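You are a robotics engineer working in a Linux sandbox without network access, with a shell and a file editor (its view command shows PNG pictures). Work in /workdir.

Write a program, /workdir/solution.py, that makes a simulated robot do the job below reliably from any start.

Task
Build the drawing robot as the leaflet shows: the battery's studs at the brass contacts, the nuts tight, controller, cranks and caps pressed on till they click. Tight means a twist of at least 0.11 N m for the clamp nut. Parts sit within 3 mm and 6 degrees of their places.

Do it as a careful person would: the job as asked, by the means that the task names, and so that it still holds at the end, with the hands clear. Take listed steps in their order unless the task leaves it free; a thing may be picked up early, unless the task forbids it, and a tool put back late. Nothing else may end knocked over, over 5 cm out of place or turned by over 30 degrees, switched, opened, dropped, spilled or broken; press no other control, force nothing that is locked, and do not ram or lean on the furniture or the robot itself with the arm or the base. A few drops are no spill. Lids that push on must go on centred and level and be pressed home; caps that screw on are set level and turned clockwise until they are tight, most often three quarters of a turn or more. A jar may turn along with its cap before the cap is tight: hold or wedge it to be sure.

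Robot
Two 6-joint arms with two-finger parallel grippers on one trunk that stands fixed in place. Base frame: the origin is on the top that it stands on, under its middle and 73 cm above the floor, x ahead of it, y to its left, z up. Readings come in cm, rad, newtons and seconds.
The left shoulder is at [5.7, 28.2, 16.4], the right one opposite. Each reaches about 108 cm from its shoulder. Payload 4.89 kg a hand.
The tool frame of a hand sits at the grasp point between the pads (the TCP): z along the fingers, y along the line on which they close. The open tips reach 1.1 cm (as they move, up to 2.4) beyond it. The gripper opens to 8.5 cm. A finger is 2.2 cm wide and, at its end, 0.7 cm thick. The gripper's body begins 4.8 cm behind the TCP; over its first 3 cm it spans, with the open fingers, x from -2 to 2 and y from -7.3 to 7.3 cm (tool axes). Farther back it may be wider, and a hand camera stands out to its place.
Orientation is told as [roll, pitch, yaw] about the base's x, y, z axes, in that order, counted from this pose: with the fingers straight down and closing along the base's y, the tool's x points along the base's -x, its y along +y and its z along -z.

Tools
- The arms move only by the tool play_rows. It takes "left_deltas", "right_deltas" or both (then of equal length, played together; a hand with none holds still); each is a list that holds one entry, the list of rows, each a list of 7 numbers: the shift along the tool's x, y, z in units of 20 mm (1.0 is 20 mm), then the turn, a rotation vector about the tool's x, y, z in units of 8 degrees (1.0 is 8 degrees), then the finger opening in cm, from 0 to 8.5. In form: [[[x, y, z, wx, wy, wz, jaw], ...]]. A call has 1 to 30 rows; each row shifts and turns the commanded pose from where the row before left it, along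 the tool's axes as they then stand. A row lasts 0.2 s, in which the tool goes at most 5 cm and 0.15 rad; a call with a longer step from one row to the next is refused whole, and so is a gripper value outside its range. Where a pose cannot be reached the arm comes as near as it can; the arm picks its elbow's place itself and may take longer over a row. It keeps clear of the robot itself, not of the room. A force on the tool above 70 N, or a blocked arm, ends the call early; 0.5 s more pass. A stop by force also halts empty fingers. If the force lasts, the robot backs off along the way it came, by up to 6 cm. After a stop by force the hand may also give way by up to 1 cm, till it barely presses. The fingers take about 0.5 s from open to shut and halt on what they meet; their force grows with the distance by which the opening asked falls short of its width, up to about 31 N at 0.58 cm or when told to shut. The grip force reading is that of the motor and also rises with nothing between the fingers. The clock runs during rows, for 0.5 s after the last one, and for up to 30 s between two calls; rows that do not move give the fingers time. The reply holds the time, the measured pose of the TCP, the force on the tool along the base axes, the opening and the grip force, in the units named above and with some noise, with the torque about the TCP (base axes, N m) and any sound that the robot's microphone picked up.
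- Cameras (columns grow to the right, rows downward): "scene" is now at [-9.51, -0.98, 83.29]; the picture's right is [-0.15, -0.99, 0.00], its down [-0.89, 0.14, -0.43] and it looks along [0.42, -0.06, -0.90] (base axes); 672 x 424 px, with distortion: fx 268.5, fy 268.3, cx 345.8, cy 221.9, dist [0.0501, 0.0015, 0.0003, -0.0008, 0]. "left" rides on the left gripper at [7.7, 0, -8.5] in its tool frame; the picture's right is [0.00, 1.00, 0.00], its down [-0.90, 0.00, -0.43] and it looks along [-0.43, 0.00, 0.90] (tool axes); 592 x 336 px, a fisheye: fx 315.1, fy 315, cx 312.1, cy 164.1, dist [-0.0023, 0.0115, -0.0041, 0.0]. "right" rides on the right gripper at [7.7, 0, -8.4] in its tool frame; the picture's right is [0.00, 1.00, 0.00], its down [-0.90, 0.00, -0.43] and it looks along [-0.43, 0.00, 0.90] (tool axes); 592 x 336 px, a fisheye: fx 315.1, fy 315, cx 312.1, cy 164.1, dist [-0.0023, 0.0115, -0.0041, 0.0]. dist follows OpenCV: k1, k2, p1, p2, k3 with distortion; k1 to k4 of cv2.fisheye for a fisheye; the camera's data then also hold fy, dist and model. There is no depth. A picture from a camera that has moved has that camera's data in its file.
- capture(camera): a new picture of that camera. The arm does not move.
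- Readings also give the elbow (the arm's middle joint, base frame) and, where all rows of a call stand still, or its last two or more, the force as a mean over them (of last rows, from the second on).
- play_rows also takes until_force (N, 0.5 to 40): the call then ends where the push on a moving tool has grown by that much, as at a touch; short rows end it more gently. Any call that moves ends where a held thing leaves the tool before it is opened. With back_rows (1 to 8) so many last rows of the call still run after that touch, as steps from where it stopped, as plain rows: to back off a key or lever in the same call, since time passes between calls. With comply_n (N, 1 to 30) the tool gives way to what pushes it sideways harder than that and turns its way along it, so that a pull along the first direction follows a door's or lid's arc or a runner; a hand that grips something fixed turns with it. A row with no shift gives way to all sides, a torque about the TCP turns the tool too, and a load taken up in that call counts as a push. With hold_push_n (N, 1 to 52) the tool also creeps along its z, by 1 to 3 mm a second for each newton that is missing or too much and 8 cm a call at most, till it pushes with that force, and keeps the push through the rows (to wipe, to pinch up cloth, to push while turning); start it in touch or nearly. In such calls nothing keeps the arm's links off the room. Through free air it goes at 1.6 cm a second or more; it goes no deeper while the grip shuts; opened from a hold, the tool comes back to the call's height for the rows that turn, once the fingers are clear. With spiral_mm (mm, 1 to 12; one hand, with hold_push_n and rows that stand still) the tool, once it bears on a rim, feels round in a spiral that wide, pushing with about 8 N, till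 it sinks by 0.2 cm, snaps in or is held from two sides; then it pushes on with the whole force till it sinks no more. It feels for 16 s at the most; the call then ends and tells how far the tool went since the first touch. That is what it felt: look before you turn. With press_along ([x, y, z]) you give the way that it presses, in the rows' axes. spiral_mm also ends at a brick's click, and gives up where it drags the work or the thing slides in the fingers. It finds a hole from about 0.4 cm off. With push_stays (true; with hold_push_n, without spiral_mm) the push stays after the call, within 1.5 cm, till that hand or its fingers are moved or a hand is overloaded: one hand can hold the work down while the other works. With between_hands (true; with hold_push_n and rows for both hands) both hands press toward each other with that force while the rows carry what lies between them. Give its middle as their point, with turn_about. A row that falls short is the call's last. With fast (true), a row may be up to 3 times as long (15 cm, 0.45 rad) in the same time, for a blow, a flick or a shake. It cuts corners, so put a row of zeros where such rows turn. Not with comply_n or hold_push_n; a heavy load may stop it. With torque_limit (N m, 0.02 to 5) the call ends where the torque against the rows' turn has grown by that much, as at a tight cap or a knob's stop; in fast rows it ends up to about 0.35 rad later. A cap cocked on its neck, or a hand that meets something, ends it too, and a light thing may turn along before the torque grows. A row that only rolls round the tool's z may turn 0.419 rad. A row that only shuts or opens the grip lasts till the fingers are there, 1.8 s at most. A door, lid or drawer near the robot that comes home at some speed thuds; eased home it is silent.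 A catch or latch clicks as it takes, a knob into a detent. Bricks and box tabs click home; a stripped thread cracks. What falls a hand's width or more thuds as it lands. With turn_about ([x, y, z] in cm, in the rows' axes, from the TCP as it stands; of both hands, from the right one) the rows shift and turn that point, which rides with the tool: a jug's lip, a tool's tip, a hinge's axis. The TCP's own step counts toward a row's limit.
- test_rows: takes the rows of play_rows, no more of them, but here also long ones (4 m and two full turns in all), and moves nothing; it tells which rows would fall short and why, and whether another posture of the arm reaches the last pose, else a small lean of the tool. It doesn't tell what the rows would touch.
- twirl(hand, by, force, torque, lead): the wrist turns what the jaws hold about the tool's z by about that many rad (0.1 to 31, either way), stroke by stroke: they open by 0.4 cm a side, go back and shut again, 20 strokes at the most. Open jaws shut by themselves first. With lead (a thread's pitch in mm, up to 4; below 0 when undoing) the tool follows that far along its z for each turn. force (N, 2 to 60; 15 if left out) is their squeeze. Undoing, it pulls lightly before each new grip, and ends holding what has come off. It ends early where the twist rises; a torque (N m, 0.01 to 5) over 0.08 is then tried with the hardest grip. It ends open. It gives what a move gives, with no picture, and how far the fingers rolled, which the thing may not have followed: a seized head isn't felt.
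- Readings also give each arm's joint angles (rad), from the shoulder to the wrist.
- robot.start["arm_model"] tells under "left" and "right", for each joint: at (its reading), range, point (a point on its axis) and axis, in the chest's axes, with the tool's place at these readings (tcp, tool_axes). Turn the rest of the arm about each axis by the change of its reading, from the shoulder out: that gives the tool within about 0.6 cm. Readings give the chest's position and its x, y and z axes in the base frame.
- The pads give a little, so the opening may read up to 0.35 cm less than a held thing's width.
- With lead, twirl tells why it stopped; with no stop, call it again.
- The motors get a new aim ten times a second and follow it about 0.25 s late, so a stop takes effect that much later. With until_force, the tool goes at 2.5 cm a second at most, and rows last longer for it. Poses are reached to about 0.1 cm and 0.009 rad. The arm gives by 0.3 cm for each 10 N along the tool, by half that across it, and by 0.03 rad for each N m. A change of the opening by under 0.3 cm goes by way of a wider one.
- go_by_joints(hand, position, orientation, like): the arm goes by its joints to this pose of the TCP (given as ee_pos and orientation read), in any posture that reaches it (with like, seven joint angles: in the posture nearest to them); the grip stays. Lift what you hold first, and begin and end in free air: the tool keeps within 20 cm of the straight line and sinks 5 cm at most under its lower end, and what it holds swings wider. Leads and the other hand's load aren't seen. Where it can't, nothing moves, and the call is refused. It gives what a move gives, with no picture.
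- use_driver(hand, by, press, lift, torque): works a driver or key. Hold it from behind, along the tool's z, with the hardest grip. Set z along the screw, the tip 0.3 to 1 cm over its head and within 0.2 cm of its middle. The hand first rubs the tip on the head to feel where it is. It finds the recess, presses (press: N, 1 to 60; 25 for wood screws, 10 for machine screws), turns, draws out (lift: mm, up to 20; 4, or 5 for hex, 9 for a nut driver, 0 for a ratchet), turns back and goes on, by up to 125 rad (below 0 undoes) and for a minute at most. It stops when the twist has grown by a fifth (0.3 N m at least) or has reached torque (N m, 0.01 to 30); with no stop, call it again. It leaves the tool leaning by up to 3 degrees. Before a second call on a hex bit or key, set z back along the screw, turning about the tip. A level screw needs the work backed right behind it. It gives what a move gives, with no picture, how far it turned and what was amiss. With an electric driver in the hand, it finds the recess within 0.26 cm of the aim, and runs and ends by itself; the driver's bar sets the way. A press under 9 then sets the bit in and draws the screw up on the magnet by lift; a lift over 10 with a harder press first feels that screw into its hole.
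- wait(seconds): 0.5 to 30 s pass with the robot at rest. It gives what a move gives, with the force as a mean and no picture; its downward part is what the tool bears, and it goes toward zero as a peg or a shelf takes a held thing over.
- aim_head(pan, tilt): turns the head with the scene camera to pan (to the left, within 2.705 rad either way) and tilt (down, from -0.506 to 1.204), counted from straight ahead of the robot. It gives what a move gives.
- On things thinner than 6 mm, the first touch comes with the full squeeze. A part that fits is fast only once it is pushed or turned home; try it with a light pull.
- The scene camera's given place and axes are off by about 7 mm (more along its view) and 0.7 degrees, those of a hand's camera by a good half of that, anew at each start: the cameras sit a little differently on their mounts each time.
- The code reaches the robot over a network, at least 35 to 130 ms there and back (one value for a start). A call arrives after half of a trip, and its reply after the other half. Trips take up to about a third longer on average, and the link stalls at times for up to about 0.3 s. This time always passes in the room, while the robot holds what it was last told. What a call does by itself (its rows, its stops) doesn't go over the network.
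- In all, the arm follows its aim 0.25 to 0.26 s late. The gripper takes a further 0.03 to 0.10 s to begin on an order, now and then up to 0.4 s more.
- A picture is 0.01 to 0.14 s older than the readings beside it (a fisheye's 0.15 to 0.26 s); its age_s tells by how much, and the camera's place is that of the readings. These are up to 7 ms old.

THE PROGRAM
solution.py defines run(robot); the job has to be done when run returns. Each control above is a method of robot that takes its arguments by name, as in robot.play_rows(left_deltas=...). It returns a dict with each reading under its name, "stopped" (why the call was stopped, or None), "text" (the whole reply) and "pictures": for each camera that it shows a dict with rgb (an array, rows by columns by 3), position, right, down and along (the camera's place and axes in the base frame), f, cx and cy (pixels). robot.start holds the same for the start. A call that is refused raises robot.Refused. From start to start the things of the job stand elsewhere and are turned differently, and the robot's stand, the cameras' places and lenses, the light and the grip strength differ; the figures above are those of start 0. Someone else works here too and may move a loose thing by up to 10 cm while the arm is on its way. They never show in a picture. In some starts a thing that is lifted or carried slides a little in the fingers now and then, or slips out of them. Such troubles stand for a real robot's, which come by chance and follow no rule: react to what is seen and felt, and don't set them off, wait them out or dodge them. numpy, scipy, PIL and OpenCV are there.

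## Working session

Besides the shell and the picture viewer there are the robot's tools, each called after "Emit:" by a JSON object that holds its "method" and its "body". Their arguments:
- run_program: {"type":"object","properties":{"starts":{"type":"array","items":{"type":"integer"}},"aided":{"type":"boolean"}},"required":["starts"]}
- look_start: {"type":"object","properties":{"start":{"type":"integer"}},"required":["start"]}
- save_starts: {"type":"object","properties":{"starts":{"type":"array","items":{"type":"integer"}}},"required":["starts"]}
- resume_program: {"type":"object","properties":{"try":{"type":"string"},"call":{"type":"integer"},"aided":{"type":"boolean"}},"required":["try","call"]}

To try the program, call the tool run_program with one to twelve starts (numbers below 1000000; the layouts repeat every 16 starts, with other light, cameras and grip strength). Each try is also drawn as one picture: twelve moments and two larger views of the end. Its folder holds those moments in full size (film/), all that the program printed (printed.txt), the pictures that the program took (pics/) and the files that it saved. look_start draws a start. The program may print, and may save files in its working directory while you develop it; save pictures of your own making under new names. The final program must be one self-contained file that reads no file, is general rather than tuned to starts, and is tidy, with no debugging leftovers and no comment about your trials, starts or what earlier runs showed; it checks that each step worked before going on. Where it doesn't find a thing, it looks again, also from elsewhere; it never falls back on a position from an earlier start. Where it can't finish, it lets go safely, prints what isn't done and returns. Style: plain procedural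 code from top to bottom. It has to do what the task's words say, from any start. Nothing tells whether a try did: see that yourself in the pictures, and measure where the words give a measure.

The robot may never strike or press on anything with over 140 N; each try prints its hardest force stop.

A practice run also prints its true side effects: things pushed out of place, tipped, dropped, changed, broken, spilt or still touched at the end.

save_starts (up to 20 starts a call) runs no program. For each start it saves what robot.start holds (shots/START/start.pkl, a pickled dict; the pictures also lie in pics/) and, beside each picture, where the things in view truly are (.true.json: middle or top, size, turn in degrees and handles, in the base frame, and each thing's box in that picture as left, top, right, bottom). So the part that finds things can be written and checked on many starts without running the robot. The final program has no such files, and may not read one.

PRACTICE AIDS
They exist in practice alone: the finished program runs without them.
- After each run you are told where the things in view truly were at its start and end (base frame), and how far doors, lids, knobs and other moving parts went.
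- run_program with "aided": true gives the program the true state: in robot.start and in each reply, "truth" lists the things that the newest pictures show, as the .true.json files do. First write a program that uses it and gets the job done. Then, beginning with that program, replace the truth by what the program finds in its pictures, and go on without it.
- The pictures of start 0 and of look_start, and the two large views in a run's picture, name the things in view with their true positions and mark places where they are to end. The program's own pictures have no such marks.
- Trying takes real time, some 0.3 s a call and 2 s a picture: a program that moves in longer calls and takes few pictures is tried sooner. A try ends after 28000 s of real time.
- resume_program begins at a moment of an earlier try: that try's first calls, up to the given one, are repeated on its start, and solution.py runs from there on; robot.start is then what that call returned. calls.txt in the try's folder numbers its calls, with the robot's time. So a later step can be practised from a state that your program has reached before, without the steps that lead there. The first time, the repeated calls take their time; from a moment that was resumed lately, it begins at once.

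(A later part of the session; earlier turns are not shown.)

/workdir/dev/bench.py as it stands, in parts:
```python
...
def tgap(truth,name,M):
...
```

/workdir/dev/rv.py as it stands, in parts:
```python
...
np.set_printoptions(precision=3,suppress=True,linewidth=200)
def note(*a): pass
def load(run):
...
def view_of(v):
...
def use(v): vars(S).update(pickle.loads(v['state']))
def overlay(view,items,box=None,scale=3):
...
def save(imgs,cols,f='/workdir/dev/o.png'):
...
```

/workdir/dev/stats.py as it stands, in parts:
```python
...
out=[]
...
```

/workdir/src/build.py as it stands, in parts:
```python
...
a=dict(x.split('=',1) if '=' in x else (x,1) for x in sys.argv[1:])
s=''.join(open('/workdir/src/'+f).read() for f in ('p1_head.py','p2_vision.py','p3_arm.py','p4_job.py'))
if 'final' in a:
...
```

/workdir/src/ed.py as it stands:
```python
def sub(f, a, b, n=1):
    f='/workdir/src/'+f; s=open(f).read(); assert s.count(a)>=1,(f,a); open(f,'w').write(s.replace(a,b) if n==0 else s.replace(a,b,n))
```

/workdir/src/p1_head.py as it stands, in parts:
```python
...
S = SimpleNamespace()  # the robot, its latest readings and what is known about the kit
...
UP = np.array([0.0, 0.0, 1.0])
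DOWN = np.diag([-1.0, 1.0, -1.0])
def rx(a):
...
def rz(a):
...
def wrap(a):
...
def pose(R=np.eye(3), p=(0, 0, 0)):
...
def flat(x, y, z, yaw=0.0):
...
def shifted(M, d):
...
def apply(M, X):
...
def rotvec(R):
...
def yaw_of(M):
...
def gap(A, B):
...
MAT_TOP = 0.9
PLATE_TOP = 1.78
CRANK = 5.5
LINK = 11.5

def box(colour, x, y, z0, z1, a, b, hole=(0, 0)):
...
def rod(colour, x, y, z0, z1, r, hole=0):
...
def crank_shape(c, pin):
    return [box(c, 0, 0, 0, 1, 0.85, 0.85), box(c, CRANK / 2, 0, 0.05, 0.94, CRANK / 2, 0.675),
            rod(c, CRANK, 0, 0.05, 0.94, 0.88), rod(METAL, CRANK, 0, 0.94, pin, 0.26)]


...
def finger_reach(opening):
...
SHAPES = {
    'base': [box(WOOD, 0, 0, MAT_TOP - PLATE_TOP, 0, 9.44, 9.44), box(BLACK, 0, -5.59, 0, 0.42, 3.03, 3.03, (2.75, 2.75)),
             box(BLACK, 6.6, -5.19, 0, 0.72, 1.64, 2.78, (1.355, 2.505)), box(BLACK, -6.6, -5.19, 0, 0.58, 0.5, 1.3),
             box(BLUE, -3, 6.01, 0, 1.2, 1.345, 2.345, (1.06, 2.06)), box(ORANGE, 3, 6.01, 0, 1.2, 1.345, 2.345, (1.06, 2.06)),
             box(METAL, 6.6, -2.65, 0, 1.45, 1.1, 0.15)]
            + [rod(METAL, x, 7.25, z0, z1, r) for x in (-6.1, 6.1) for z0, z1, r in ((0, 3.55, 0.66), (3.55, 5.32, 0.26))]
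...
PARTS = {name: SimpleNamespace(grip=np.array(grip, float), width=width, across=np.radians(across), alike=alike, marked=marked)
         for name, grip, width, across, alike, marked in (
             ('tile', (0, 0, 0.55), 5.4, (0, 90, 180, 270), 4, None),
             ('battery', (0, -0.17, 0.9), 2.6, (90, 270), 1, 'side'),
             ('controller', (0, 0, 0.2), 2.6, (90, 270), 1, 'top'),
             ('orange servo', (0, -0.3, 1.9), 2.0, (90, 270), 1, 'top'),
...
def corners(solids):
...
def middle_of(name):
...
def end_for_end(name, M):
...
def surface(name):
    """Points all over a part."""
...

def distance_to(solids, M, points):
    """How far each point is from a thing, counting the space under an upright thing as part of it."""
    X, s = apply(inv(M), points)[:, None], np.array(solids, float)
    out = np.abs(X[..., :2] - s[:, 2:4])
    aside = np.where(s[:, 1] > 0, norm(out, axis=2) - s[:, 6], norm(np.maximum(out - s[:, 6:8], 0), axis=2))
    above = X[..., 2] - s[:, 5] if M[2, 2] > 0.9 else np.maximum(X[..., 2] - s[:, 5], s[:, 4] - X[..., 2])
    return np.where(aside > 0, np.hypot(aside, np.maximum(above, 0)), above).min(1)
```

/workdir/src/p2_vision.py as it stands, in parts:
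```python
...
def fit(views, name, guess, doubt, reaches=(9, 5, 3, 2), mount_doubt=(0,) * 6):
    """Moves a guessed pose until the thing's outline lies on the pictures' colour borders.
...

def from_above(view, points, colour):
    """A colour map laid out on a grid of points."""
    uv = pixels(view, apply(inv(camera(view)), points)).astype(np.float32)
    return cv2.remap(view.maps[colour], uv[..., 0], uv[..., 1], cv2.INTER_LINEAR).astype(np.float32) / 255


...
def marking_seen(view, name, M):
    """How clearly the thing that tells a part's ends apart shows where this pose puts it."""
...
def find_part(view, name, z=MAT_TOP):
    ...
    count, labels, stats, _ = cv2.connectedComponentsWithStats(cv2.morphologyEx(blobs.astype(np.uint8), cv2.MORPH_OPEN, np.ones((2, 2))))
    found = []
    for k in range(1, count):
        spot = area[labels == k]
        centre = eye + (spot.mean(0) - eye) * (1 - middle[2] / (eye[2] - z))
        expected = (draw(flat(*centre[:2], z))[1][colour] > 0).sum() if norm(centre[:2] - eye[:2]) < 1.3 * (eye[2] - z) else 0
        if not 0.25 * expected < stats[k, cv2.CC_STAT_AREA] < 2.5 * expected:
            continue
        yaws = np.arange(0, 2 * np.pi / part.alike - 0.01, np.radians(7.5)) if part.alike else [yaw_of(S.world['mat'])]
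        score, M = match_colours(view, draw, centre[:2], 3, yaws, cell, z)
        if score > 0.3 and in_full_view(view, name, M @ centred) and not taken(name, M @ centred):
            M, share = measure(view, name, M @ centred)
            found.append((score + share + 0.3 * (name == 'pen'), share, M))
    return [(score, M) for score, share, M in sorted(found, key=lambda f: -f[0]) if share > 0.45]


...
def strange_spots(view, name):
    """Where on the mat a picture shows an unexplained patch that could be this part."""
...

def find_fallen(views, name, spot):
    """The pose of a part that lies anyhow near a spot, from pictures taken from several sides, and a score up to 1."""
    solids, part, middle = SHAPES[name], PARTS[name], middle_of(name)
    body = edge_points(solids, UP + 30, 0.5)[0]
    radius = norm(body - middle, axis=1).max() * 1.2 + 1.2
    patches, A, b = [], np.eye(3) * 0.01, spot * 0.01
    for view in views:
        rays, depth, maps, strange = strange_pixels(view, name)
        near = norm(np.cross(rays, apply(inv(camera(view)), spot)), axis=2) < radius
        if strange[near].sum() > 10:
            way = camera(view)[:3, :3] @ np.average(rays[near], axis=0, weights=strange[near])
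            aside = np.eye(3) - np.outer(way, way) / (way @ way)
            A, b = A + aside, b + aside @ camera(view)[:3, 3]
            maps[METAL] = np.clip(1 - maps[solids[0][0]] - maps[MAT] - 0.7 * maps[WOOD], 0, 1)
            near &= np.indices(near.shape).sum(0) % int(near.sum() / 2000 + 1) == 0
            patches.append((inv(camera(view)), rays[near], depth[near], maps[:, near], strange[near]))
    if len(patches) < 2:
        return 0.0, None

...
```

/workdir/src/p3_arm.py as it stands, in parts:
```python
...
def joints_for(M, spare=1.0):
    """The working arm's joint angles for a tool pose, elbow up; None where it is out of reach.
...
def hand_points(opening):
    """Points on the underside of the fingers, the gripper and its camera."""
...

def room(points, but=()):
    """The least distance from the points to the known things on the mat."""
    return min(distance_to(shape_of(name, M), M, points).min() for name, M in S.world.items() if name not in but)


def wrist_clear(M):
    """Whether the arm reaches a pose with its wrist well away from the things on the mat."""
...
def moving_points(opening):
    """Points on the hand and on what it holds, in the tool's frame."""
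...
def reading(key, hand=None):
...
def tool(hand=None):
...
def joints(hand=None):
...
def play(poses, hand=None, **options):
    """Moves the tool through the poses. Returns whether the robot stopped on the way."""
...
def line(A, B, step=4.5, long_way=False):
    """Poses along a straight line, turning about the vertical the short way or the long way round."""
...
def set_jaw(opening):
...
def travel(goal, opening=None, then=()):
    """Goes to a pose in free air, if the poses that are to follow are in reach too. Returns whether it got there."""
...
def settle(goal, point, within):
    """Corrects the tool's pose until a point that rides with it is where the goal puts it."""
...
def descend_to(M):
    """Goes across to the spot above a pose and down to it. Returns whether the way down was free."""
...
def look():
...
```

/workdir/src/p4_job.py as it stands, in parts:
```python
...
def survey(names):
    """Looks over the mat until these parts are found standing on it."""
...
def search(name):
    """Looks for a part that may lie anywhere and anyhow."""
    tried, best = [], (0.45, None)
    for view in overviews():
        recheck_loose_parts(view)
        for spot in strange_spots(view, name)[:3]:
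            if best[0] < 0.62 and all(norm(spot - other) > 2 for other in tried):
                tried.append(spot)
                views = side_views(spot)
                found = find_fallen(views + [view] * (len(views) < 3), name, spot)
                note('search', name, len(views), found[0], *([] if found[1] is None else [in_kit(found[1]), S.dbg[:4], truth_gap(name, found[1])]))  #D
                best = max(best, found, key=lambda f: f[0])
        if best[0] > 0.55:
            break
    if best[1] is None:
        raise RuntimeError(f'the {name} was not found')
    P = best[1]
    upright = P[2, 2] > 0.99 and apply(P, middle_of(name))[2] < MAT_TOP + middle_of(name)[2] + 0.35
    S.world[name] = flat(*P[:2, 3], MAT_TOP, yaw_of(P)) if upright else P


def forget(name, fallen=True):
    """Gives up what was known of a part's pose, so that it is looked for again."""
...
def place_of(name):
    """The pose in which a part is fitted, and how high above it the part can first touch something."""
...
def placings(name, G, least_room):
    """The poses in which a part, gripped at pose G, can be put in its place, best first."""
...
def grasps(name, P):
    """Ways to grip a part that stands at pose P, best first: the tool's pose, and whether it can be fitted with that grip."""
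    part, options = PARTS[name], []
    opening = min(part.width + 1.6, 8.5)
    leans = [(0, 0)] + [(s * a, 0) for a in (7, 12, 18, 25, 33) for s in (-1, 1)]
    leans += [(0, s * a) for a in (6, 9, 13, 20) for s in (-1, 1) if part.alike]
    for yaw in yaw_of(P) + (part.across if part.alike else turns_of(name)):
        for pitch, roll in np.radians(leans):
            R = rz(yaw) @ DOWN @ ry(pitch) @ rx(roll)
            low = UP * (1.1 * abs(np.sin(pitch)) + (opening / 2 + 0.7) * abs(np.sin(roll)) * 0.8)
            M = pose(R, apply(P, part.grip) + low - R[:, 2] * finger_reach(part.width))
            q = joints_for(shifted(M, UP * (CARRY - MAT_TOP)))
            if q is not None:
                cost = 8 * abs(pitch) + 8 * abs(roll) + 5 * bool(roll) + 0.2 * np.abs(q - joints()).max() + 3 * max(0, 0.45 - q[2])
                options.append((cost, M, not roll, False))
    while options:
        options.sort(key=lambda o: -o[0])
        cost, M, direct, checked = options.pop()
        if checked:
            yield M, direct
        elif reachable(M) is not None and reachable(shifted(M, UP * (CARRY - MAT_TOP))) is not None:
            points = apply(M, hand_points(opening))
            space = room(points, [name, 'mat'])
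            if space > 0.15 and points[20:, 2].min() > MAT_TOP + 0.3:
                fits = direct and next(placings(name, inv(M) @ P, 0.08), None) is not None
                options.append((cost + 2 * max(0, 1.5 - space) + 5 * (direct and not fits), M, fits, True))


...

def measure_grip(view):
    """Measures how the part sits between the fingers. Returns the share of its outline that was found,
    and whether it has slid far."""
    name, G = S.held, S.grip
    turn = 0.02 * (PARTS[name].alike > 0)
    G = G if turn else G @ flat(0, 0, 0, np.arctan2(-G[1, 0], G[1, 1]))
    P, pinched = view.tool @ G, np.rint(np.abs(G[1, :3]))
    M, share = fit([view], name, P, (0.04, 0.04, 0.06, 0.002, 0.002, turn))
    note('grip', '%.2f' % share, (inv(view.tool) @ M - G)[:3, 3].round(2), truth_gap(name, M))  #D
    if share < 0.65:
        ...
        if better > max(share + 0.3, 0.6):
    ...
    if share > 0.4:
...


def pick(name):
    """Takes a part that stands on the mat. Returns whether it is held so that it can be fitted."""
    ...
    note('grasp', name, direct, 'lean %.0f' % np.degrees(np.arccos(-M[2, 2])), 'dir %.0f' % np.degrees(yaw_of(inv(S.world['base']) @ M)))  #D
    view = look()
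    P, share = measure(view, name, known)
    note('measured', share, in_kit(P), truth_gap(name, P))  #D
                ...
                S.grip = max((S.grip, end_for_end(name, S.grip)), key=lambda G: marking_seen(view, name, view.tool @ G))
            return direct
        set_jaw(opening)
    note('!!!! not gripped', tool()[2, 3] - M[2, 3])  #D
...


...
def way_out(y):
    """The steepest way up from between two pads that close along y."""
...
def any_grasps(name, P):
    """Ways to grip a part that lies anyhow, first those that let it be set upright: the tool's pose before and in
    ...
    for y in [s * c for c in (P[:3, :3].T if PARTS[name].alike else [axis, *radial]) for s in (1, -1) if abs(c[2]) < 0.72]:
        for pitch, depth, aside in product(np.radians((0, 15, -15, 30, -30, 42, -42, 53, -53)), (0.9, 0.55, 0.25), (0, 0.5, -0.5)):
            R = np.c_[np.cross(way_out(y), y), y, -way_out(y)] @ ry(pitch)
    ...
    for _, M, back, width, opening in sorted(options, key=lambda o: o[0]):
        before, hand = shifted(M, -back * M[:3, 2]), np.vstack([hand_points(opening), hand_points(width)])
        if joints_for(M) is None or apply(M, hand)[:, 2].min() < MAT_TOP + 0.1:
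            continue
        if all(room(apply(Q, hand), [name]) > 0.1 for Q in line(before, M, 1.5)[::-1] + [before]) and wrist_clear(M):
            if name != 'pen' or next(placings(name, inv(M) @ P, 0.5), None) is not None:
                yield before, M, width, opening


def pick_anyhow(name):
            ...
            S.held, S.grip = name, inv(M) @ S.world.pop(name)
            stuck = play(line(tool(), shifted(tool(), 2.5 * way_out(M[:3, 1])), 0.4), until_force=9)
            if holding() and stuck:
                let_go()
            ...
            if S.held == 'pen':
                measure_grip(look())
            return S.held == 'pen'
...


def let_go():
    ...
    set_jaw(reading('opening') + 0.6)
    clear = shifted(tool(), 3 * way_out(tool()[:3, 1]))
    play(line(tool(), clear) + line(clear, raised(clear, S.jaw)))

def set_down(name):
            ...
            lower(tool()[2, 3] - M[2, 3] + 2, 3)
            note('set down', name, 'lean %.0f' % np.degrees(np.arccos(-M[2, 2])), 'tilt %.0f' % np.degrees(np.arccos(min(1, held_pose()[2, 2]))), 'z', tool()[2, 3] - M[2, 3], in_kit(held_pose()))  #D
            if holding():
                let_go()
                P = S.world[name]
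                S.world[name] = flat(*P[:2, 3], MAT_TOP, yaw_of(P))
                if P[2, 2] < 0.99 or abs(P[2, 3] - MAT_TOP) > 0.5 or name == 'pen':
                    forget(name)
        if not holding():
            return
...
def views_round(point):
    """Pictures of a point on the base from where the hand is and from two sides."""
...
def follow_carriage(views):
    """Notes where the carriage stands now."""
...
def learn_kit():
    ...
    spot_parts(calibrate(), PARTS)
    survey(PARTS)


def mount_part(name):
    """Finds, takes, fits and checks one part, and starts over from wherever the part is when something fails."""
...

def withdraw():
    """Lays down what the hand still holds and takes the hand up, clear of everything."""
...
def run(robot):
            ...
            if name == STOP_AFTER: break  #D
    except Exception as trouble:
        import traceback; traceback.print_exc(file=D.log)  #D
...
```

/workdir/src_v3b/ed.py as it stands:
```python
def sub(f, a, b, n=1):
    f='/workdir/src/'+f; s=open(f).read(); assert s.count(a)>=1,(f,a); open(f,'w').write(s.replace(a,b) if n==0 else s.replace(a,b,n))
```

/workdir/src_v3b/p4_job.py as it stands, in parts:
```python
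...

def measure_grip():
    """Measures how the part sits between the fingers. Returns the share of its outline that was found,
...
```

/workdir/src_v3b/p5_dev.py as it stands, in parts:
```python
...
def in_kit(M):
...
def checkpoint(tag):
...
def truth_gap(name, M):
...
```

```bash
cd /workdir/src && cat > /tmp/e3.py <<'E'
from ed import sub
s=open('p4_job.py').read()
i,j=s.index('def measure_grip(view):'),s.index('def pick(name):')
s=s[:i]+'''def grip_to_measure():
    """The held part's pose in the tool's frame, a round part turned so that the pads close along its y."""
    G = S.grip
    return G if PARTS[S.held].alike else G @ flat(0, 0, 0, np.arctan2(-G[1, 0], G[1, 1]))


def measure_fresh_grip():
    """Measures where closing the fingers has left the part, which still stands on the mat."""
    view, name, G = look(), S.held, grip_to_measure()
    M, share = fit([view], name, view.tool @ G, (0.06, 0.06, 0.04, 0.002, 0.002, 0.02 * (PARTS[name].alike > 0)))
    note('grip', '%.2f' % share, (inv(view.tool) @ M - G)[:3, 3].round(2), truth_gap(name, M))  #D
    if share > 0.4:
        S.grip = inv(view.tool) @ M
    if name == 'battery':  # its studs show best from the hand
        note('studs', [round(float(marking_seen(view, name, view.tool @ G)), 2) for G in (S.grip, end_for_end(name, S.grip))])  #D
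        S.grip = max((S.grip, end_for_end(name, S.grip)), key=lambda G: marking_seen(view, name, view.tool @ G))


def measure_grip():
    """Measures how the part sits between the fingers after carrying. Returns the share of its outline that was
    found, and whether it has slid far."""
    view, name, G = look(), S.held, grip_to_measure()
    P, pinched, turn = view.tool @ G, np.rint(np.abs(G[1, :3])), 0.02 * (PARTS[name].alike > 0)
    M, share = fit([view], name, P, (0.04, 0.04, 0.06, 0.002, 0.002, turn))
    note('grip', '%.2f' % share, (inv(view.tool) @ M - G)[:3, 3].round(2), truth_gap(name, M))  #D
    if share < 0.65:
        # The outline of a small part does not tell a slide along the line of sight, so only one downward is allowed.
        aside, tilt = (0.06, 0.03) if np.ptp(corners(SHAPES[name]), axis=0).max() < 2.5 else (0.4, 0.15)
        loose = (*np.where(pinched, 0.06, (aside, aside, 0.4)), *0.002 + tilt * pinched[:2], turn)
        slid, better = max((fit([view], name, shifted(P, -z * UP), loose, (18, 12, 7, 4, 3, 2)) for z in (0, 0.7)), key=lambda f: f[1])
        note('  free %.2f' % better, (inv(view.tool) @ slid - G)[:3, 3].round(2), rotvec((inv(view.tool) @ slid)[:3, :3] @ G[:3, :3].T).round(2), truth_gap(name, slid))  #D
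        if better > max(share + 0.3, 0.6):
            note('!!!! slid')  #D
            M, share = slid, better
    if share > 0.4:
        S.grip = inv(view.tool) @ M
    moved = inv(G) @ S.grip
    return share, share > 0.4 and (norm(moved[:3, 3]) > 0.7 or moved[2, 2] < np.cos(0.09))


'''+s[j:]
i=s.index("            view = look()\n            measure_grip(view)"); j=s.index("            return direct\n",i)
s=s[:i]+"            measure_fresh_grip()\n"+s[j:]
s=s.replace('measure_grip(look())','measure_grip()')
open('p4_job.py','w').write(s)
sub('p4_job.py','''                P = S.world[name]
                S.world[name] = flat(*P[:2, 3], MAT_TOP, yaw_of(P))
                if P[2, 2] < 0.99 or abs(P[2, 3] - MAT_TOP) > 0.5 or name == 'pen':
                    forget(name)
''','''                forget(name, S.world[name][2, 2] < 0.99 or name == 'pen')
''')
sub('p4_job.py',"np.degrees(np.arccos(-M[2, 2])), 'tilt","np.degrees(np.arccos(min(1, -M[2, 2]))), 'tilt")
sub('p4_job.py','''                fits = direct and next(placings(name, inv(M) @ P, 0.08), None) is not None
                options.append((cost + 2 * max(0, 1.5 - space) + 5 * (direct and not fits), M, fits, True))
''','''                goal = next(placings(name, inv(M) @ P, 0.08), None) if direct else None
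                turn = abs(wrap(yaw_of(goal) - yaw_of(place_of(name)[0]))) if part.alike and goal is not None else 0
                options.append((cost + turn + 2 * max(0, 1.5 - space) + 5 * (direct and goal is None), M, goal is not None, True))
''')
sub('p2_vision.py',"yaws = np.arange(0, 2 * np.pi / part.alike - 0.01, np.radians(7.5)) if part.alike else [yaw_of(S.world['mat'])]",
 "yaws = yaw_of(S.world['mat']) + np.radians(np.arange(-180 / part.alike, 180 / part.alike, 7.5) if part.alike else [0])")
sub('p4_job.py','''    survey(PARTS)
''','''    survey(PARTS)
    nuts = [name for name in PARTS if 'nut' in name and name in S.world]
    S.world.update(zip(nuts, sorted((S.world[name] for name in nuts), key=lambda M: gap(M, place_of('first nut')[0]))))
''')
sub('p1_head.py','CRANK = 5.5\n','CRANK = 5.55\n')
sub('p1_head.py','''box(c, CRANK / 2, 0, 0.05, 0.94, CRANK / 2, 0.675),
            rod(c, CRANK, 0, 0.05, 0.94, 0.88)''','''box(c, 2.75, 0, 0.05, 0.94, 2.75, 0.675),
            rod(c, 5.5, 0, 0.05, 0.94, 0.88)''')
sub('p4_job.py','''def withdraw():''','''def centre_pen():
    """The linkage has some play. Two pinches at right angles bring the pen to the middle of the tile."""
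    middle = shifted(place_of('tile')[0], 1.2 * UP)
    for turn in (0, np.pi / 2):
        pinches = [middle @ pose(rz(turn + half) @ DOWN, (0, 0, 6.7 + finger_reach(1))) for half in (0, np.pi)]
        for M in sorted(filter(wrist_clear, pinches), key=lambda M: np.abs(joints_for(M) - joints()).max()):
            if travel(shifted(M, 4 * UP), 3, [M]) and descend_to(M):
                settle(M, (0, 0, 2), 0.05)
                set_jaw(0)
                note('pinch', reading('opening'), reading('contact_force'), (inv(M) @ tool())[:3, 3].round(2))  #D
                set_jaw(3)
                play(line(tool(), shifted(tool(), 4 * UP)))
                break
    if gap(follow_carriage(views_round(middle[:3, 3])), middle) > 0.3:
        print('The pen stands more than 3 mm off the middle of the tile.')


def withdraw():''')
sub('p4_job.py','''    except Exception as trouble:''','''        checkpoint('centre')  #D
        centre_pen()
    except Exception as trouble:''')
E
PYTHONPATH=. python3 /tmp/e3.py && python3 build.py && cd ../dev && cat > t66.py <<'E'
from rv import *
import multiprocessing as mp
from bench import tgap
cv2.setNumThreads(1)
def job(run):
    V=load(run); out=[]; prev=None
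    for v in V:
        n=v['st']['held']
        if n and prev!=n and v['truth'] and (v['tool']@v['st']['grip'])[2,3]<1.2:
            use(v); w=view_of(v); G=grip_to_measure(); es=[]
            for d in ((0.001,0.001,0.001),(0.04,0.04,0.06),(0.06,0.06,0.04),(0.1,0.1,0.02),(0.1,0.1,0.06)):
                M,s=fit([w],n,w.tool@G,(*d,0.002,0.002,0.02*(PARTS[n].alike>0)))
                if s<=0.4: M=w.tool@G
                g=tgap(v['truth'],n,M)
                if g is not None: es.append([*(w.tool[:3,:3].T@g[:3]),s])
            if es: out.append((n,np.array(es)))
        prev=n
    return out
if __name__=='__main__':
    runs=sorted(os.path.basename(d) for d in glob.glob('/workdir/runs/01[69]_*'))
    with mp.Pool(2) as p: R=sum(p.map(job,runs,1),[])
    for n in PARTS:
        E=np.array([r[1] for r in R if r[0]==n and np.abs(r[1][0,:3]).max()<0.8])
        print('%-12s'%n,len(E),' | '.join('x%+.2f±%.2f y±%.2f z%+.2f s%.2f'%(e[:,0].mean(),e[:,0].std(),e[:,1].std(),e[:,2].mean(),e[:,3].mean()) for e in E.transpose(1,0,2)))
E
python3 t66.py
```

```text
1682 lines
tile         20 x+0.01±0.06 y±0.03 z-0.01 s0.85 | x+0.03±0.05 y±0.05 z-0.04 s0.97 | x+0.03±0.05 y±0.05 z-0.03 s0.97 | x+0.02±0.05 y±0.05 z-0.02 s0.97 | x+0.04±0.05 y±0.05 z-0.04 s0.97
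battery      21 x+0.02±0.08 y±0.03 z-0.11 s0.71 | x+0.04±0.07 y±0.05 z-0.07 s0.85 | x+0.06±0.06 y±0.07 z-0.09 s0.87 | x+0.08±0.05 y±0.08 z-0.11 s0.86 | x+0.07±0.05 y±0.08 z-0.08 s0.88
controller   18 x+0.00±0.05 y±0.03 z+0.01 s0.81 | x+0.04±0.05 y±0.06 z+0.01 s0.92 | x+0.04±0.05 y±0.06 z+0.00 s0.92 | x+0.04±0.05 y±0.06 z+0.00 s0.92 | x+0.05±0.05 y±0.06 z-0.01 s0.92
orange servo 19 x+0.03±0.05 y±0.03 z+0.00 s0.70 | x+0.07±0.05 y±0.04 z+0.01 s0.82 | x+0.09±0.04 y±0.05 z-0.00 s0.85 | x+0.09±0.05 y±0.06 z-0.00 s0.86 | x+0.13±0.04 y±0.06 z-0.03 s0.87
blue servo   18 x+0.01±0.08 y±0.04 z-0.00 s0.67 | x+0.04±0.07 y±0.05 z+0.02 s0.83 | x+0.07±0.06 y±0.06 z+0.00 s0.88 | x+0.09±0.05 y±0.07 z-0.00 s0.92 | x+0.10±0.05 y±0.06 z-0.02 s0.88
bar          18 x+0.02±0.05 y±0.03 z-0.02 s0.73 | x+0.03±0.04 y±0.08 z+0.03 s0.82 | x+0.04±0.05 y±0.08 z+0.01 s0.82 | x+0.04±0.05 y±0.08 z-0.01 s0.82 | x+0.04±0.05 y±0.08 z+0.03 s0.82
first nut    18 x+0.07±0.08 y±0.03 z-0.09 s0.66 | x+0.08±0.07 y±0.03 z-0.06 s0.79 | x+0.10±0.07 y±0.04 z-0.08 s0.82 | x+0.11±0.08 y±0.05 z-0.09 s0.87 | x+0.11±0.07 y±0.05 z-0.08 s0.88
second nut   18 x+0.05±0.06 y±0.03 z-0.06 s0.69 | x+0.07±0.06 y±0.03 z-0.04 s0.79 | x+0.08±0.06 y±0.04 z-0.05 s0.83 | x+0.09±0.07 y±0.06 z-0.05 s0.86 | x+0.08±0.07 y±0.05 z-0.05 s0.86
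orange crank 18 x+0.13±0.14 y±0.06 z-0.04 s0.84 | x+0.12±0.14 y±0.08 z-0.03 s0.98 | x+0.12±0.14 y±0.08 z-0.03 s0.98 | x+0.12±0.14 y±0.08 z-0.04 s0.97 | x+0.11±0.15 y±0.08 z-0.02 s0.98
blue crank   18 x-0.02±0.16 y±0.07 z-0.04 s0.78 | x-0.02±0.17 y±0.09 z-0.00 s0.95 | x-0.01±0.18 y±0.09 z-0.02 s0.95 | x-0.01±0.18 y±0.09 z-0.03 s0.94 | x-0.02±0.18 y±0.09 z-0.00 s0.94
spacer       21 x+0.04±0.07 y±0.02 z-0.15 s0.48 | x+0.08±0.07 y±0.04 z-0.09 s0.92 | x+0.11±0.08 y±0.05 z-0.13 s0.94 | x+0.15±0.10 y±0.06 z-0.15 s0.97 | x+0.14±0.09 y±0.06 z-0.12 s0.99
carriage     25 x+0.07±0.06 y±0.03 z-0.02 s0.62 | x+0.05±0.05 y±0.07 z-0.04 s0.87 | x+0.05±0.06 y±0.08 z-0.03 s0.87 | x+0.05±0.08 y±0.08 z-0.02 s0.87 | x+0.04±0.05 y±0.08 z-0.03 s0.89
blue link    16 x+0.01±0.06 y±0.09 z-0.02 s0.75 | x+0.03±0.04 y±0.07 z-0.01 s0.84 | x+0.03±0.04 y±0.07 z-0.01 s0.84 | x+0.03±0.04 y±0.07 z-0.01 s0.84 | x+0.03±0.04 y±0.07 z-0.01 s0.84
orange link  21 x+0.04±0.06 y±0.07 z-0.01 s0.77 | x+0.04±0.05 y±0.05 z+0.01 s0.89 | x+0.04±0.05 y±0.05 z+0.00 s0.89 | x+0.04±0.05 y±0.05 z-0.00 s0.89 | x+0.03±0.05 y±0.05 z+0.01 s0.89
pen          15 x+0.07±0.07 y±0.03 z+0.00 s0.49 | x+0.08±0.07 y±0.04 z+0.02 s0.51 | x+0.10±0.07 y±0.04 z+0.01 s0.52 | x+0.11±0.07 y±0.05 z+0.00 s0.53 | x+0.10±0.07 y±0.04 z+0.01 s0.54Traceback (most recent call last):
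  File "/workdir/dev/t66.py", line 24, in <module>
    print('%-12s'%n,len(E),' | '.join('x%+.2f±%.2f y±%.2f z%+.2f s%.2f'%(e[:,0].mean(),e[:,0].std(),e[:,1].std(),e[:,2].mean(),e[:,3].mean()) for e in E.transpose(1,0,2)))
                                                                                                                                                       ~~~~~~~~~~~^^^^^^^
ValueError: axes don't match array
```

```bash
cd /workdir/src && cat > /tmp/e4.py <<'E'
from ed import sub
s=open('p4_job.py').read()
i,j=s.index('def grip_to_measure():'),s.index('    M, share = fit([view], name, P, (0.04, 0.04, 0.06')
s=s[:i]+'''def measure_grip(view, lifted=True):
    """Measures how the part sits between the fingers. Returns the share of its outline that was found,
    and whether it has slid far."""
    name, G = S.held, S.grip
    turn = 0.02 * (PARTS[name].alike > 0)
    G = G if turn else G @ flat(0, 0, 0, np.arctan2(-G[1, 0], G[1, 1]))
    P, pinched = view.tool @ G, np.rint(np.abs(G[1, :3]))
'''+s[j:]
s=s.replace('measure_grip()','measure_grip(look())').replace("    if share < 0.65:\n        # The outline","    if lifted and share < 0.65:\n        # The outline")
s=s.replace("            measure_fresh_grip()\n","""            view = look()
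            measure_grip(view, lifted=False)
            if name == 'battery':  # its studs show best from the hand
                note('studs', [round(float(marking_seen(view, name, view.tool @ G)), 2) for G in (S.grip, end_for_end(name, S.grip))])  #D
                S.grip = max((S.grip, end_for_end(name, S.grip)), key=lambda G: marking_seen(view, name, view.tool @ G))
""")
open('p4_job.py','w').write(s)
E
PYTHONPATH=. python3 /tmp/e4.py && python3 build.py && cd ../dev && cat > t67.py <<'E'
from rv import *
import multiprocessing as mp
from bench import tgap
cv2.setNumThreads(1)
def job(run):
    V=load(run); out=[]; prev=None; rng=np.random.default_rng(3)
    for v in V:
        n=v['st']['held']
        if n and prev!=n: k=0
        if n:
            k+=1
            if k==1: use(v); measure_grip(view_of(v),False); G0=S.grip
            if k==2:
                use(v); w=view_of(v)
                for dz in (0,0.3,0.6):
                    S.grip=pose(p=(0,0,-dz))@G0; s,slid=measure_grip(w)
                    d=(S.grip-G0)[:3,3]; out.append((n,dz,run,v['call'],d,s,slid))
        prev=n
    return out
def truth_gap(*a): return ''
if __name__=='__main__':
    runs=sorted(os.path.basename(d) for d in glob.glob('/workdir/runs/019_*')+glob.glob('/workdir/runs/021_*'))
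    with mp.Pool(2) as p: R=sum(p.map(job,runs,1),[])
    for n in PARTS:
        row=[]
        for dz in (0,0.3,0.6):
            r=[x for x in R if x[0]==n and x[1]==dz]; d=np.array([x[4] for x in r])
            row.append('xy %.2f/%.2f z %.2f/%.2f low%d slid%d'%(np.median(norm(d[:,:2],axis=1)),norm(d[:,:2],axis=1).max(),np.median(abs(d[:,2])),abs(d[:,2]).max(),sum(x[5]<0.4 for x in r),sum(x[6] for x in r)))
        print('%-12s'%n,len(r),' | '.join(row))
    print([(x[0],x[2],x[3],x[4].round(2),round(x[5],2)) for x in R if x[1]==0 and norm(x[4])>0.15])
E
python3 t67.py
```

```text
1670 linesmultiprocessing.pool.RemoteTraceback: 
"""
Traceback (most recent call last):
  File "/workdir/dev/t67.py", line 12, in job
    if k==1: use(v); measure_grip(view_of(v),False); G0=S.grip
                     ~~~~~~~~~~~~^^^^^^^^^^^^^^^^^^
  File "<string>", line 1140, in measure_grip
NameError: name 'truth_gap' is not defined
"""

The above exception was the direct cause of the following exception:

Traceback (most recent call last):
  File "/workdir/dev/t67.py", line 23, in <module>
    with mp.Pool(2) as p: R=sum(p.map(job,runs,1),[])
                                ~~~~~^^^^^^^^^^^^
NameError: name 'truth_gap' is not defined
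```

```bash
cd /workdir/dev && sed -i "s/^def note(\*a): pass/def note(*a): pass\ndef truth_gap(*a): return ''\ndef in_kit(M): return (inv(S.world['base'])@M)[:3,3]/; s/^exec(''.join(open('\/workdir\/src\/'+f).read() for f in (\(.*\))))$/exec(''.join(l for f in (\1) for l in open('\/workdir\/src\/'+f) if not l.rstrip().endswith('#F')))/" rv.py && head -7 rv.py && sed -i '/^def truth_gap/d' t67.py && python3 t67.py
```

```text
import sys,pickle,glob,os,time,json
exec(''.join(l for f in ('p1_head.py','p2_vision.py','p3_arm.py','p4_job.py') for l in open('/workdir/src/'+f) if not l.rstrip().endswith('#F')))
np.set_printoptions(precision=3,suppress=True,linewidth=200)
def note(*a): pass
def truth_gap(*a): return ''
def in_kit(M): return (inv(S.world['base'])@M)[:3,3]
def load(run):
tile         18 xy 0.03/0.09 z 0.03/0.11 low0 slid0 | xy 0.05/0.11 z 0.08/0.40 low0 slid1 | xy 0.08/0.14 z 0.16/0.44 low0 slid3
battery      18 xy 0.05/0.11 z 0.03/0.11 low0 slid0 | xy 0.10/0.19 z 0.19/0.27 low0 slid0 | xy 0.15/0.30 z 0.34/0.52 low0 slid3
controller   18 xy 0.02/0.07 z 0.01/0.05 low0 slid0 | xy 0.07/0.12 z 0.08/0.13 low0 slid0 | xy 0.16/0.23 z 0.31/0.38 low0 slid0
orange servo 18 xy 0.03/0.07 z 0.03/0.13 low0 slid0 | xy 0.07/0.10 z 0.23/0.28 low0 slid0 | xy 0.15/0.18 z 0.43/0.49 low0 slid1
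blue servo   18 xy 0.03/0.08 z 0.03/0.84 low0 slid1 | xy 0.07/0.11 z 0.22/0.81 low0 slid1 | xy 0.16/0.20 z 0.41/0.78 low0 slid1
bar          18 xy 0.03/0.12 z 0.08/0.14 low0 slid0 | xy 0.04/0.11 z 0.22/0.31 low0 slid0 | xy 0.05/0.17 z 0.43/0.51 low0 slid2
first nut    18 xy 0.01/0.03 z 0.01/0.04 low0 slid0 | xy 0.06/0.09 z 0.17/0.21 low0 slid0 | xy 0.03/0.04 z 0.04/0.12 low0 slid0
second nut   18 xy 0.02/0.05 z 0.01/0.11 low0 slid0 | xy 0.05/0.09 z 0.16/0.27 low0 slid0 | xy 0.04/0.09 z 0.04/0.43 low0 slid0
orange crank 18 xy 0.02/0.05 z 0.03/0.05 low0 slid0 | xy 0.04/0.09 z 0.21/0.26 low0 slid0 | xy 0.03/0.14 z 0.56/0.59 low0 slid0
blue crank   18 xy 0.02/0.06 z 0.02/0.07 low0 slid0 | xy 0.03/0.09 z 0.21/0.25 low0 slid0 | xy 0.02/0.10 z 0.56/0.59 low0 slid0
spacer       18 xy 0.03/0.05 z 0.01/0.07 low0 slid0 | xy 0.09/0.11 z 0.15/0.21 low0 slid0 | xy 0.04/0.15 z 0.04/0.34 low0 slid0
carriage     18 xy 0.02/0.06 z 0.01/0.08 low0 slid0 | xy 0.05/0.25 z 0.17/0.35 low1 slid0 | xy 0.07/0.21 z 0.07/0.47 low0 slid0
blue link    18 xy 0.04/0.06 z 0.02/0.05 low0 slid0 | xy 0.05/0.08 z 0.14/0.24 low0 slid0 | xy 0.07/0.10 z 0.47/0.56 low0 slid1
orange link  18 xy 0.05/0.09 z 0.04/0.21 low0 slid0 | xy 0.06/0.11 z 0.14/0.26 low0 slid0 | xy 0.07/0.20 z 0.51/0.56 low0 slid0
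pen          17 xy 0.03/0.06 z 0.03/0.05 low0 slid0 | xy 0.05/0.08 z 0.22/0.30 low0 slid0 | xy 0.02/0.22 z 0.60/0.61 low1 slid0
orange cap   17 xy 0.01/0.03 z 0.01/0.04 low5 slid0 | xy 0.03/0.08 z 0.15/0.30 low5 slid0 | xy 0.02/0.04 z 0.05/0.60 low5 slid0
blue cap     18 xy 0.01/0.03 z 0.00/0.03 low6 slid0 | xy 0.05/0.10 z 0.17/0.31 low5 slid0 | xy 0.04/0.08 z 0.12/0.60 low6 slid0
[('orange link', '019_start11', 435, array([0.06, 0.05, 0.16]), np.float64(0.89)), ('blue servo', '019_start12', 156, array([ 0.02, -0.02,  0.84]), np.float64(0.8)), ('orange link', '019_start23', 370, array([ 0.08, -0.02,  0.21]), np.float64(0.97)), ('bar', '021_start202', 163, array([ 0.09, -0.09,  0.14]), np.float64(0.88))]
```

```bash
cd /workdir/dev && cat > t68.py <<'E'
from rv import *
import multiprocessing as mp
cv2.setNumThreads(1)
def cp(run,tag):
    d='/workdir/runs/'+run; l=[x for x in open(d+'/log.txt') if x.rstrip().endswith('CHECKPOINT '+tag)][0]
    vars(S).update(pickle.load(open(d+'/cp_%s.pkl'%l.split()[0],'rb')))
def job(a):
    run,name=a; cp(run,name); S.world.pop(name,None); rng=np.random.default_rng(0); out=[]
    S.reply={S.hand+'_joint angles':[0,0.2,0,1.6,1.8,1.57,0]}
    body=surface(name)
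    while len(out)<30:
        R=rz(rng.uniform(0,6.3))@[np.eye(3),rx(np.pi/2),rx(np.pi/2),rx(np.pi)][rng.integers(4)]
        xy=rng.uniform(-11,11,2); z0=0 if abs(xy).max()<9.4 else -0.88
        P=S.world['base']@pose(R,np.r_[xy,z0]-R@middle_of(name)*[1,1,0]-UP*(body@R.T)[:,2].min()+0.01*UP)
        X=apply(P,body)
        def inside(n,M):
            Y=apply(inv(M),X)[:,None]; s=np.array(SHAPES[n],float); o=np.abs(Y[...,:2]-s[:,2:4])
            a=np.where(s[:,1]>0,norm(o,axis=2)-s[:,6],(o-s[:,6:8]).max(2))
            return ((a<0)&(Y[...,2]>s[:,4])&(Y[...,2]<s[:,5])).any()
        if any(inside(n,M) for n,M in S.world.items()): continue
        S.world[name]=P; t=time.time(); g=next(any_grasps(name,P),None); del S.world[name]
        out.append((xy,None if g is None else np.degrees(np.arccos(-g[1][2,2])),time.time()-t))
    return a,out
if __name__=='__main__':
    with mp.Pool(2) as p: R=p.map(job,[(r,n) for r in ('021_start200',) for n in ('second nut','spacer','orange cap','blue cap')],1)
    for a,out in R: print(a,'ok',sum(o[1] is not None for o in out),'/',len(out),'time %.1f'%max(o[2] for o in out),'fail',[tuple(o[0].round(0).astype(int).tolist()) for o in out if o[1] is None])
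E
python3 t68.py
```

```text
('021_start200', 'second nut') ok 27 / 30 time 4.9 fail [(0, 5), (0, 7), (-1, -2)]
('021_start200', 'spacer') ok 17 / 30 time 5.4 fail [(9, 2), (8, 1), (3, 3), (1, 6), (-9, 3), (9, 1), (11, 2), (-7, 4), (0, 5), (0, 7), (-9, 5), (-1, -2), (7, 9)]
('021_start200', 'orange cap') ok 13 / 30 time 5.4 fail [(9, 2), (8, 1), (3, 3), (4, -2), (5, 1), (-2, 3), (1, 6), (6, 0), (-2, 10), (-9, 3), (9, 1), (1, 1), (-7, 4), (0, 5), (0, 7), (0, -2), (-9, 5)]
('021_start200', 'blue cap') ok 13 / 30 time 5.4 fail [(9, 2), (8, 1), (3, 3), (4, -2), (5, 1), (-2, 3), (1, 6), (6, 0), (-2, 10), (-9, 3), (9, 1), (1, 1), (-7, 4), (0, 5), (0, 7), (0, -2), (-9, 5)]
```

```bash
cd /workdir && cp -r src src_v3c && cd src && cat > /tmp/e5.py <<'E'
from ed import sub
sub('p1_head.py','''def distance_to(solids, M, points):
    """How far each point is from a thing, counting the space under an upright thing as part of it."""''','''def distance_to(solids, M, points, from_above=True):
    """How far each point is from a thing; for a hand that comes from above, the space under an upright thing is part of it."""''')
sub('p1_head.py','if M[2, 2] > 0.9 else np.maximum(X','if from_above and M[2, 2] > 0.9 else np.maximum(X')
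sub('p1_head.py','from_above','downward',0)
sub('p3_arm.py','def room(points, but=()):','def room(points, but=(), downward=True):')
sub('p3_arm.py','M, points).min() for name, M in S.world','M, points, downward).min() for name, M in S.world')
sub('p4_job.py','np.radians((0, 15, -15, 30, -30, 42, -42, 53, -53))','np.radians((0, 15, -15, 30, -30, 42, -42, 53, -53, 62, -62, 70, -70))')
sub('p4_job.py','''        before, hand = shifted(M, -back * M[:3, 2]), np.vstack([hand_points(opening), hand_points(width)])
        if joints_for(M) is None or apply(M, hand)[:, 2].min() < MAT_TOP + 0.1:
            continue
        if all(room(apply(Q, hand), [name]) > 0.1 for Q in line(before, M, 1.5)[::-1] + [before]) and wrist_clear(M):
            if name != 'pen' or next(placings(name, inv(M) @ P, 0.5), None) is not None:
                yield before, M, width, opening
''','''        hand = np.vstack([hand_points(opening), hand_points(width)])
        if joints_for(M) is None or apply(M, hand)[:, 2].min() < MAT_TOP + 0.1:
            continue
        way_in = takewhile(lambda Q: room(apply(Q, hand), [name], False) > 0.1, (shifted(M, -k * M[:3, 2]) for k in np.arange(0, 10, 0.7)))
        before = next((Q for Q in way_in if norm(Q - M) >= back and room(apply(Q, hand), [name]) > 0.1), None)
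        if before is not None and wrist_clear(M) and (name != 'pen' or next(placings(name, inv(M) @ P, 0.5), None) is not None):
            yield before, M, width, opening
''')
E
PYTHONPATH=. python3 /tmp/e5.py && cd ../dev && python3 t68.py
```

```text
('021_start200', 'second nut') ok 27 / 30 time 6.2 fail [(0, 5), (0, 7), (-1, -2)]
('021_start200', 'spacer') ok 23 / 30 time 5.7 fail [(3, 3), (1, 6), (11, 2), (-7, 4), (0, 5), (0, 7), (-1, -2)]
('021_start200', 'orange cap') ok 20 / 30 time 6.5 fail [(3, 3), (4, -2), (-2, 3), (1, 6), (-2, 10), (1, 1), (-7, 4), (0, 5), (0, 7), (0, -2)]
('021_start200', 'blue cap') ok 20 / 30 time 5.7 fail [(3, 3), (4, -2), (-2, 3), (1, 6), (-2, 10), (1, 1), (-7, 4), (0, 5), (0, 7), (0, -2)]
```

```bash
cd /workdir/src && cat > /tmp/e6.py <<'E'
from ed import sub
sub('p4_job.py','''        way_in = takewhile(lambda Q: room(apply(Q, hand), [name], False) > 0.1, (shifted(M, -k * M[:3, 2]) for k in np.arange(0, 10, 0.7)))
        before = next((Q for Q in way_in if norm(Q - M) >= back and room(apply(Q, hand), [name]) > 0.1), None)
''','''        way_in = takewhile(lambda Q: room(apply(Q, hand), [name], False) > 0.1, (M @ flat(0, 0, -k) for k in np.arange(0, 10, 0.7)))
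        loaded = np.vstack([hand, apply(inv(M), body + 2 * UP)])
        before = next((Q for Q in way_in if norm(Q - M) >= back and room(apply(Q, loaded), [name]) > 0.1), None)
''')
sub('p4_job.py','''            stuck = play(line(tool(), shifted(tool(), 2.5 * way_out(M[:3, 1])), 0.4), until_force=9)
''','''            out, low = shifted(tool(), 2.5 * way_out(M[:3, 1])), shifted(tool(), 0.6 * UP)
            covered = room(apply(out, moving_points(width)), [name]) < 0
            stuck = play([low] + line(low, shifted(before, 0.6 * UP), 0.4) if covered else line(tool(), out, 0.4), until_force=9)
''')
sub('p4_job.py','''    clear = shifted(tool(), 3 * way_out(tool()[:3, 1]))
''','''    clear = shifted(tool(), 3 * way_out(tool()[:3, 1]) * [1, 1, 0.3 if abs(tool()[2, 1]) > 0.6 else 1])
''')
E
PYTHONPATH=. python3 /tmp/e6.py && cat exp4.py && cd ../dev && python3 t68.py && cat > t69.py <<'E'
from rv import *
V=load('021_start204'); use(V[-1]); vs=[view_of(v) for v in V[-3:]]
s,P=find_fallen(vs,'blue cap',apply(S.world['base'],(-7,5.3,0.8))); print(s,in_kit(P),P[2,2])
S.world['blue cap']=P; S.reply={S.hand+'_joint angles':[0,0.2,0,1.6,1.8,1.57,0]}
g=next(any_grasps('blue cap',P),None); print(g and (np.degrees(np.arccos(-g[1][2,2])),norm(g[0]-g[1]),g[2:]))
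save([overlay(w,[('blue cap',P)],(400,400),3) for w in vs],3)
E
python3 t69.py
```

```text
# ---- drop rehearsal
_travel = travel
DROPS = SimpleNamespace(rng=None, n={}, total=0)
def travel(goal, opening=None, then=()):
    if DROPS.rng is None: DROPS.rng = np.random.default_rng(int(abs(S.robot.start['pictures']['scene']['position'][0]) * 1000) + 1)
    r = DROPS.rng
    if S.held and not DROPS.n.get(S.held) and r.random() < RATE.get(S.held.split()[-1], 0.3):
        poses = route(goal, reading('opening'))
        if poses and len(poses) > 4 and can_follow(poses):
            DROPS.n[S.held] = 1
            k = int(r.integers(2, len(poses) - 1))
            if k > 3 and play(poses[:k - 3]): return False
            rows = rows_to(poses[max(0, k - 3):k + 2])
            for row in rows[-2:]: row[6] = min(8.5, reading('opening') + 2.5)
            S.reply = S.robot.play_rows(**{f'{S.hand}_deltas': [rows]})
            set_jaw(0)
            note('#### DROP', S.held)
            return False
    return _travel(goal, opening, then)
RATE = {'pen': 0.9, 'carriage': 0.7, 'servo': 0.5, 'nut': 0.4}
('021_start200', 'second nut') ok 27 / 30 time 6.0 fail [(0, 5), (0, 7), (-1, -2)]
('021_start200', 'spacer') ok 23 / 30 time 5.9 fail [(3, 3), (1, 6), (11, 2), (-7, 4), (0, 5), (0, 7), (-1, -2)]
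('021_start200', 'orange cap') ok 20 / 30 time 6.3 fail [(3, 3), (4, -2), (-2, 3), (1, 6), (-2, 10), (1, 1), (-7, 4), (0, 5), (0, 7), (0, -2)]
('021_start200', 'blue cap') ok 20 / 30 time 6.2 fail [(3, 3), (4, -2), (-2, 3), (1, 6), (-2, 10), (1, 1), (-7, 4), (0, 5), (0, 7), (0, -2)]Traceback (most recent call last):
  File "/workdir/dev/t69.py", line 3, in <module>
    s,P=find_fallen(vs,'blue cap',apply(S.world['base'],(-7,5.3,0.8))); print(s,in_kit(P),P[2,2])
                                                                                ~~~~~~^^^
  File "/workdir/dev/rv.py", line 6, in in_kit
    def in_kit(M): return (inv(S.world['base'])@M)[:3,3]
                           ~~~~~~~~~~~~~~~~~~~~^~
ValueError: matmul: Input operand 1 does not have enough dimensions (has 0, gufunc core with signature (n?,k),(k,m?)->(n?,m?) requires 1)
```

View /workdir/dev/o.png

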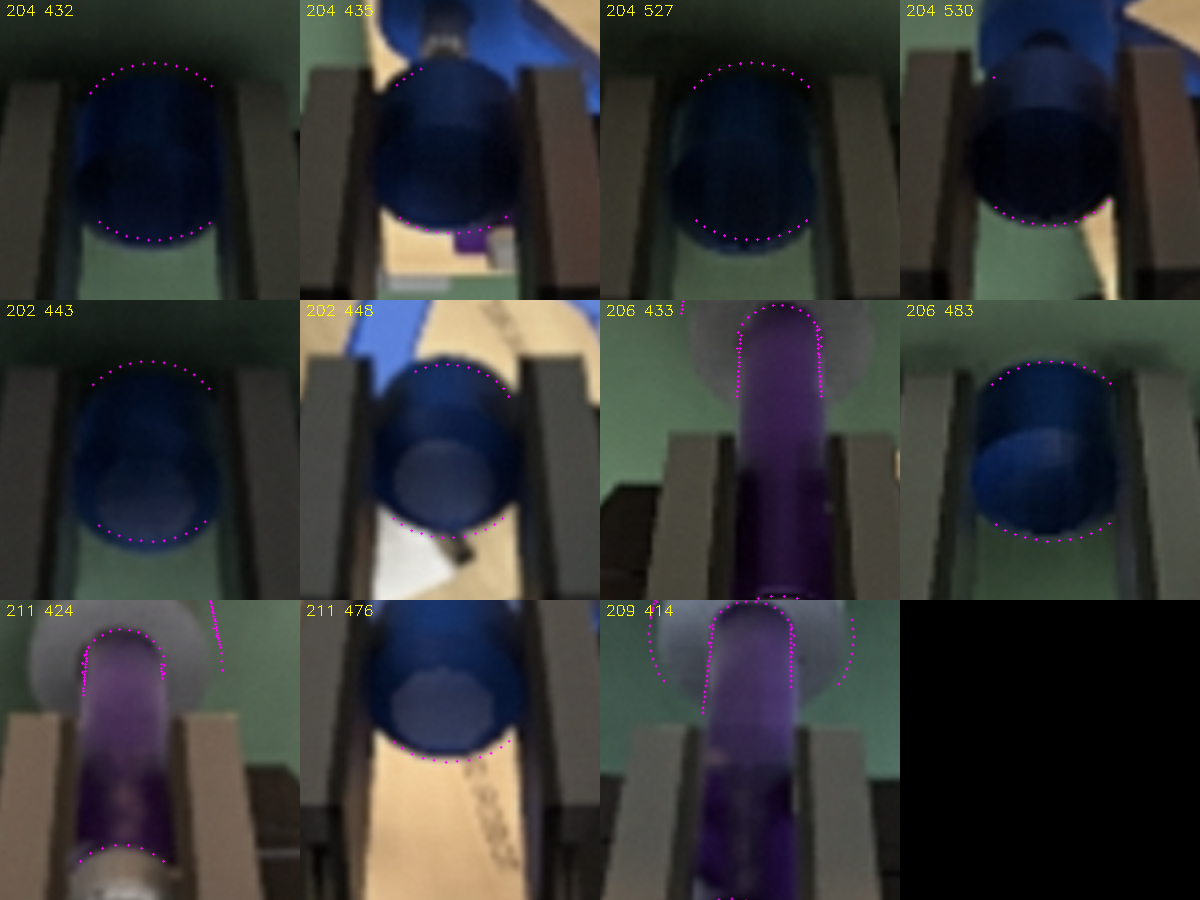

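```bash
cd /workdir/dev && cat > t69.py <<'E'
from rv import *
V=load('021_start204'); print([v['call'] for v in V[-6:]]); use(V[-1]); vs=[view_of(v) for v in V[-4:]]
print([[in_kit(pose(p=s)).round(1) for s in strange_spots(w,'blue cap')] for w in vs])
s,P=find_fallen(vs[1:],'blue cap',strange_spots(vs[0],'blue cap')[0]); print(s,in_kit(P),P[2,2])
S.world['blue cap']=P; S.reply={S.hand+'_joint angles':[0,0.2,0,1.6,1.8,1.57,0]}
g=next(any_grasps('blue cap',P),None); print(g and (np.degrees(np.arccos(-g[1][2,2])),norm(g[0]-g[1]),g[2:]))
save([overlay(w,[('blue cap',P)],(300,300),3) for w in vs],4)
E
python3 t69.py
```

```text
[527, 530, 545, 548, 551, 554]
[[array([-7.1,  5.4,  0.6])], [], [], [array([-6.8,  5.5,  0.6])]]Traceback (most recent call last):
  File "/workdir/dev/t69.py", line 4, in <module>
    s,P=find_fallen(vs[1:],'blue cap',strange_spots(vs[0],'blue cap')[0]); print(s,in_kit(P),P[2,2])
                                                                                   ~~~~~~^^^
  File "/workdir/dev/rv.py", line 6, in in_kit
    def in_kit(M): return (inv(S.world['base'])@M)[:3,3]
                           ~~~~~~~~~~~~~~~~~~~~^~
ValueError: matmul: Input operand 1 does not have enough dimensions (has 0, gufunc core with signature (n?,k),(k,m?)->(n?,m?) requires 1)
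```

```bash
cd /workdir/src && cat > /tmp/e7.py <<'E'
from ed import sub
sub('p2_vision.py','''def find_fallen(views, name, spot):
    """The pose of a part that lies anyhow near a spot, from pictures taken from several sides, and a score up to 1."""''','''def find_fallen(pictures, name, spot):
    """The pose of a part that lies anyhow near a spot, from the first three pictures that show it, and a score up to 1."""''')
sub('p2_vision.py','''    patches, A, b = [], np.eye(3) * 0.01, spot * 0.01
    for view in views:''','''    views, patches, A, b = [], [], np.eye(3) * 0.01, spot * 0.01
    for view in pictures:''')
sub('p2_vision.py','''        if strange[near].sum() > 10:
''','''        if strange[near].sum() > 10 and len(views) < 3:
            views.append(view)
''')
sub('p4_job.py','views + [view] * (len(views) < 3), name','views + [view], name')
E
PYTHONPATH=. python3 /tmp/e7.py && cd ../dev && sed -i 's/find_fallen(vs\[1:\]/find_fallen(vs[1:]+vs[:1]/' t69.py && python3 t69.py
```

```text
[527, 530, 545, 548, 551, 554]
[[array([-7.1,  5.4,  0.6])], [], [], [array([-6.8,  5.5,  0.6])]]
0.8285024363205491 [-7.158  5.786  0.14 ] 1.0
None
```

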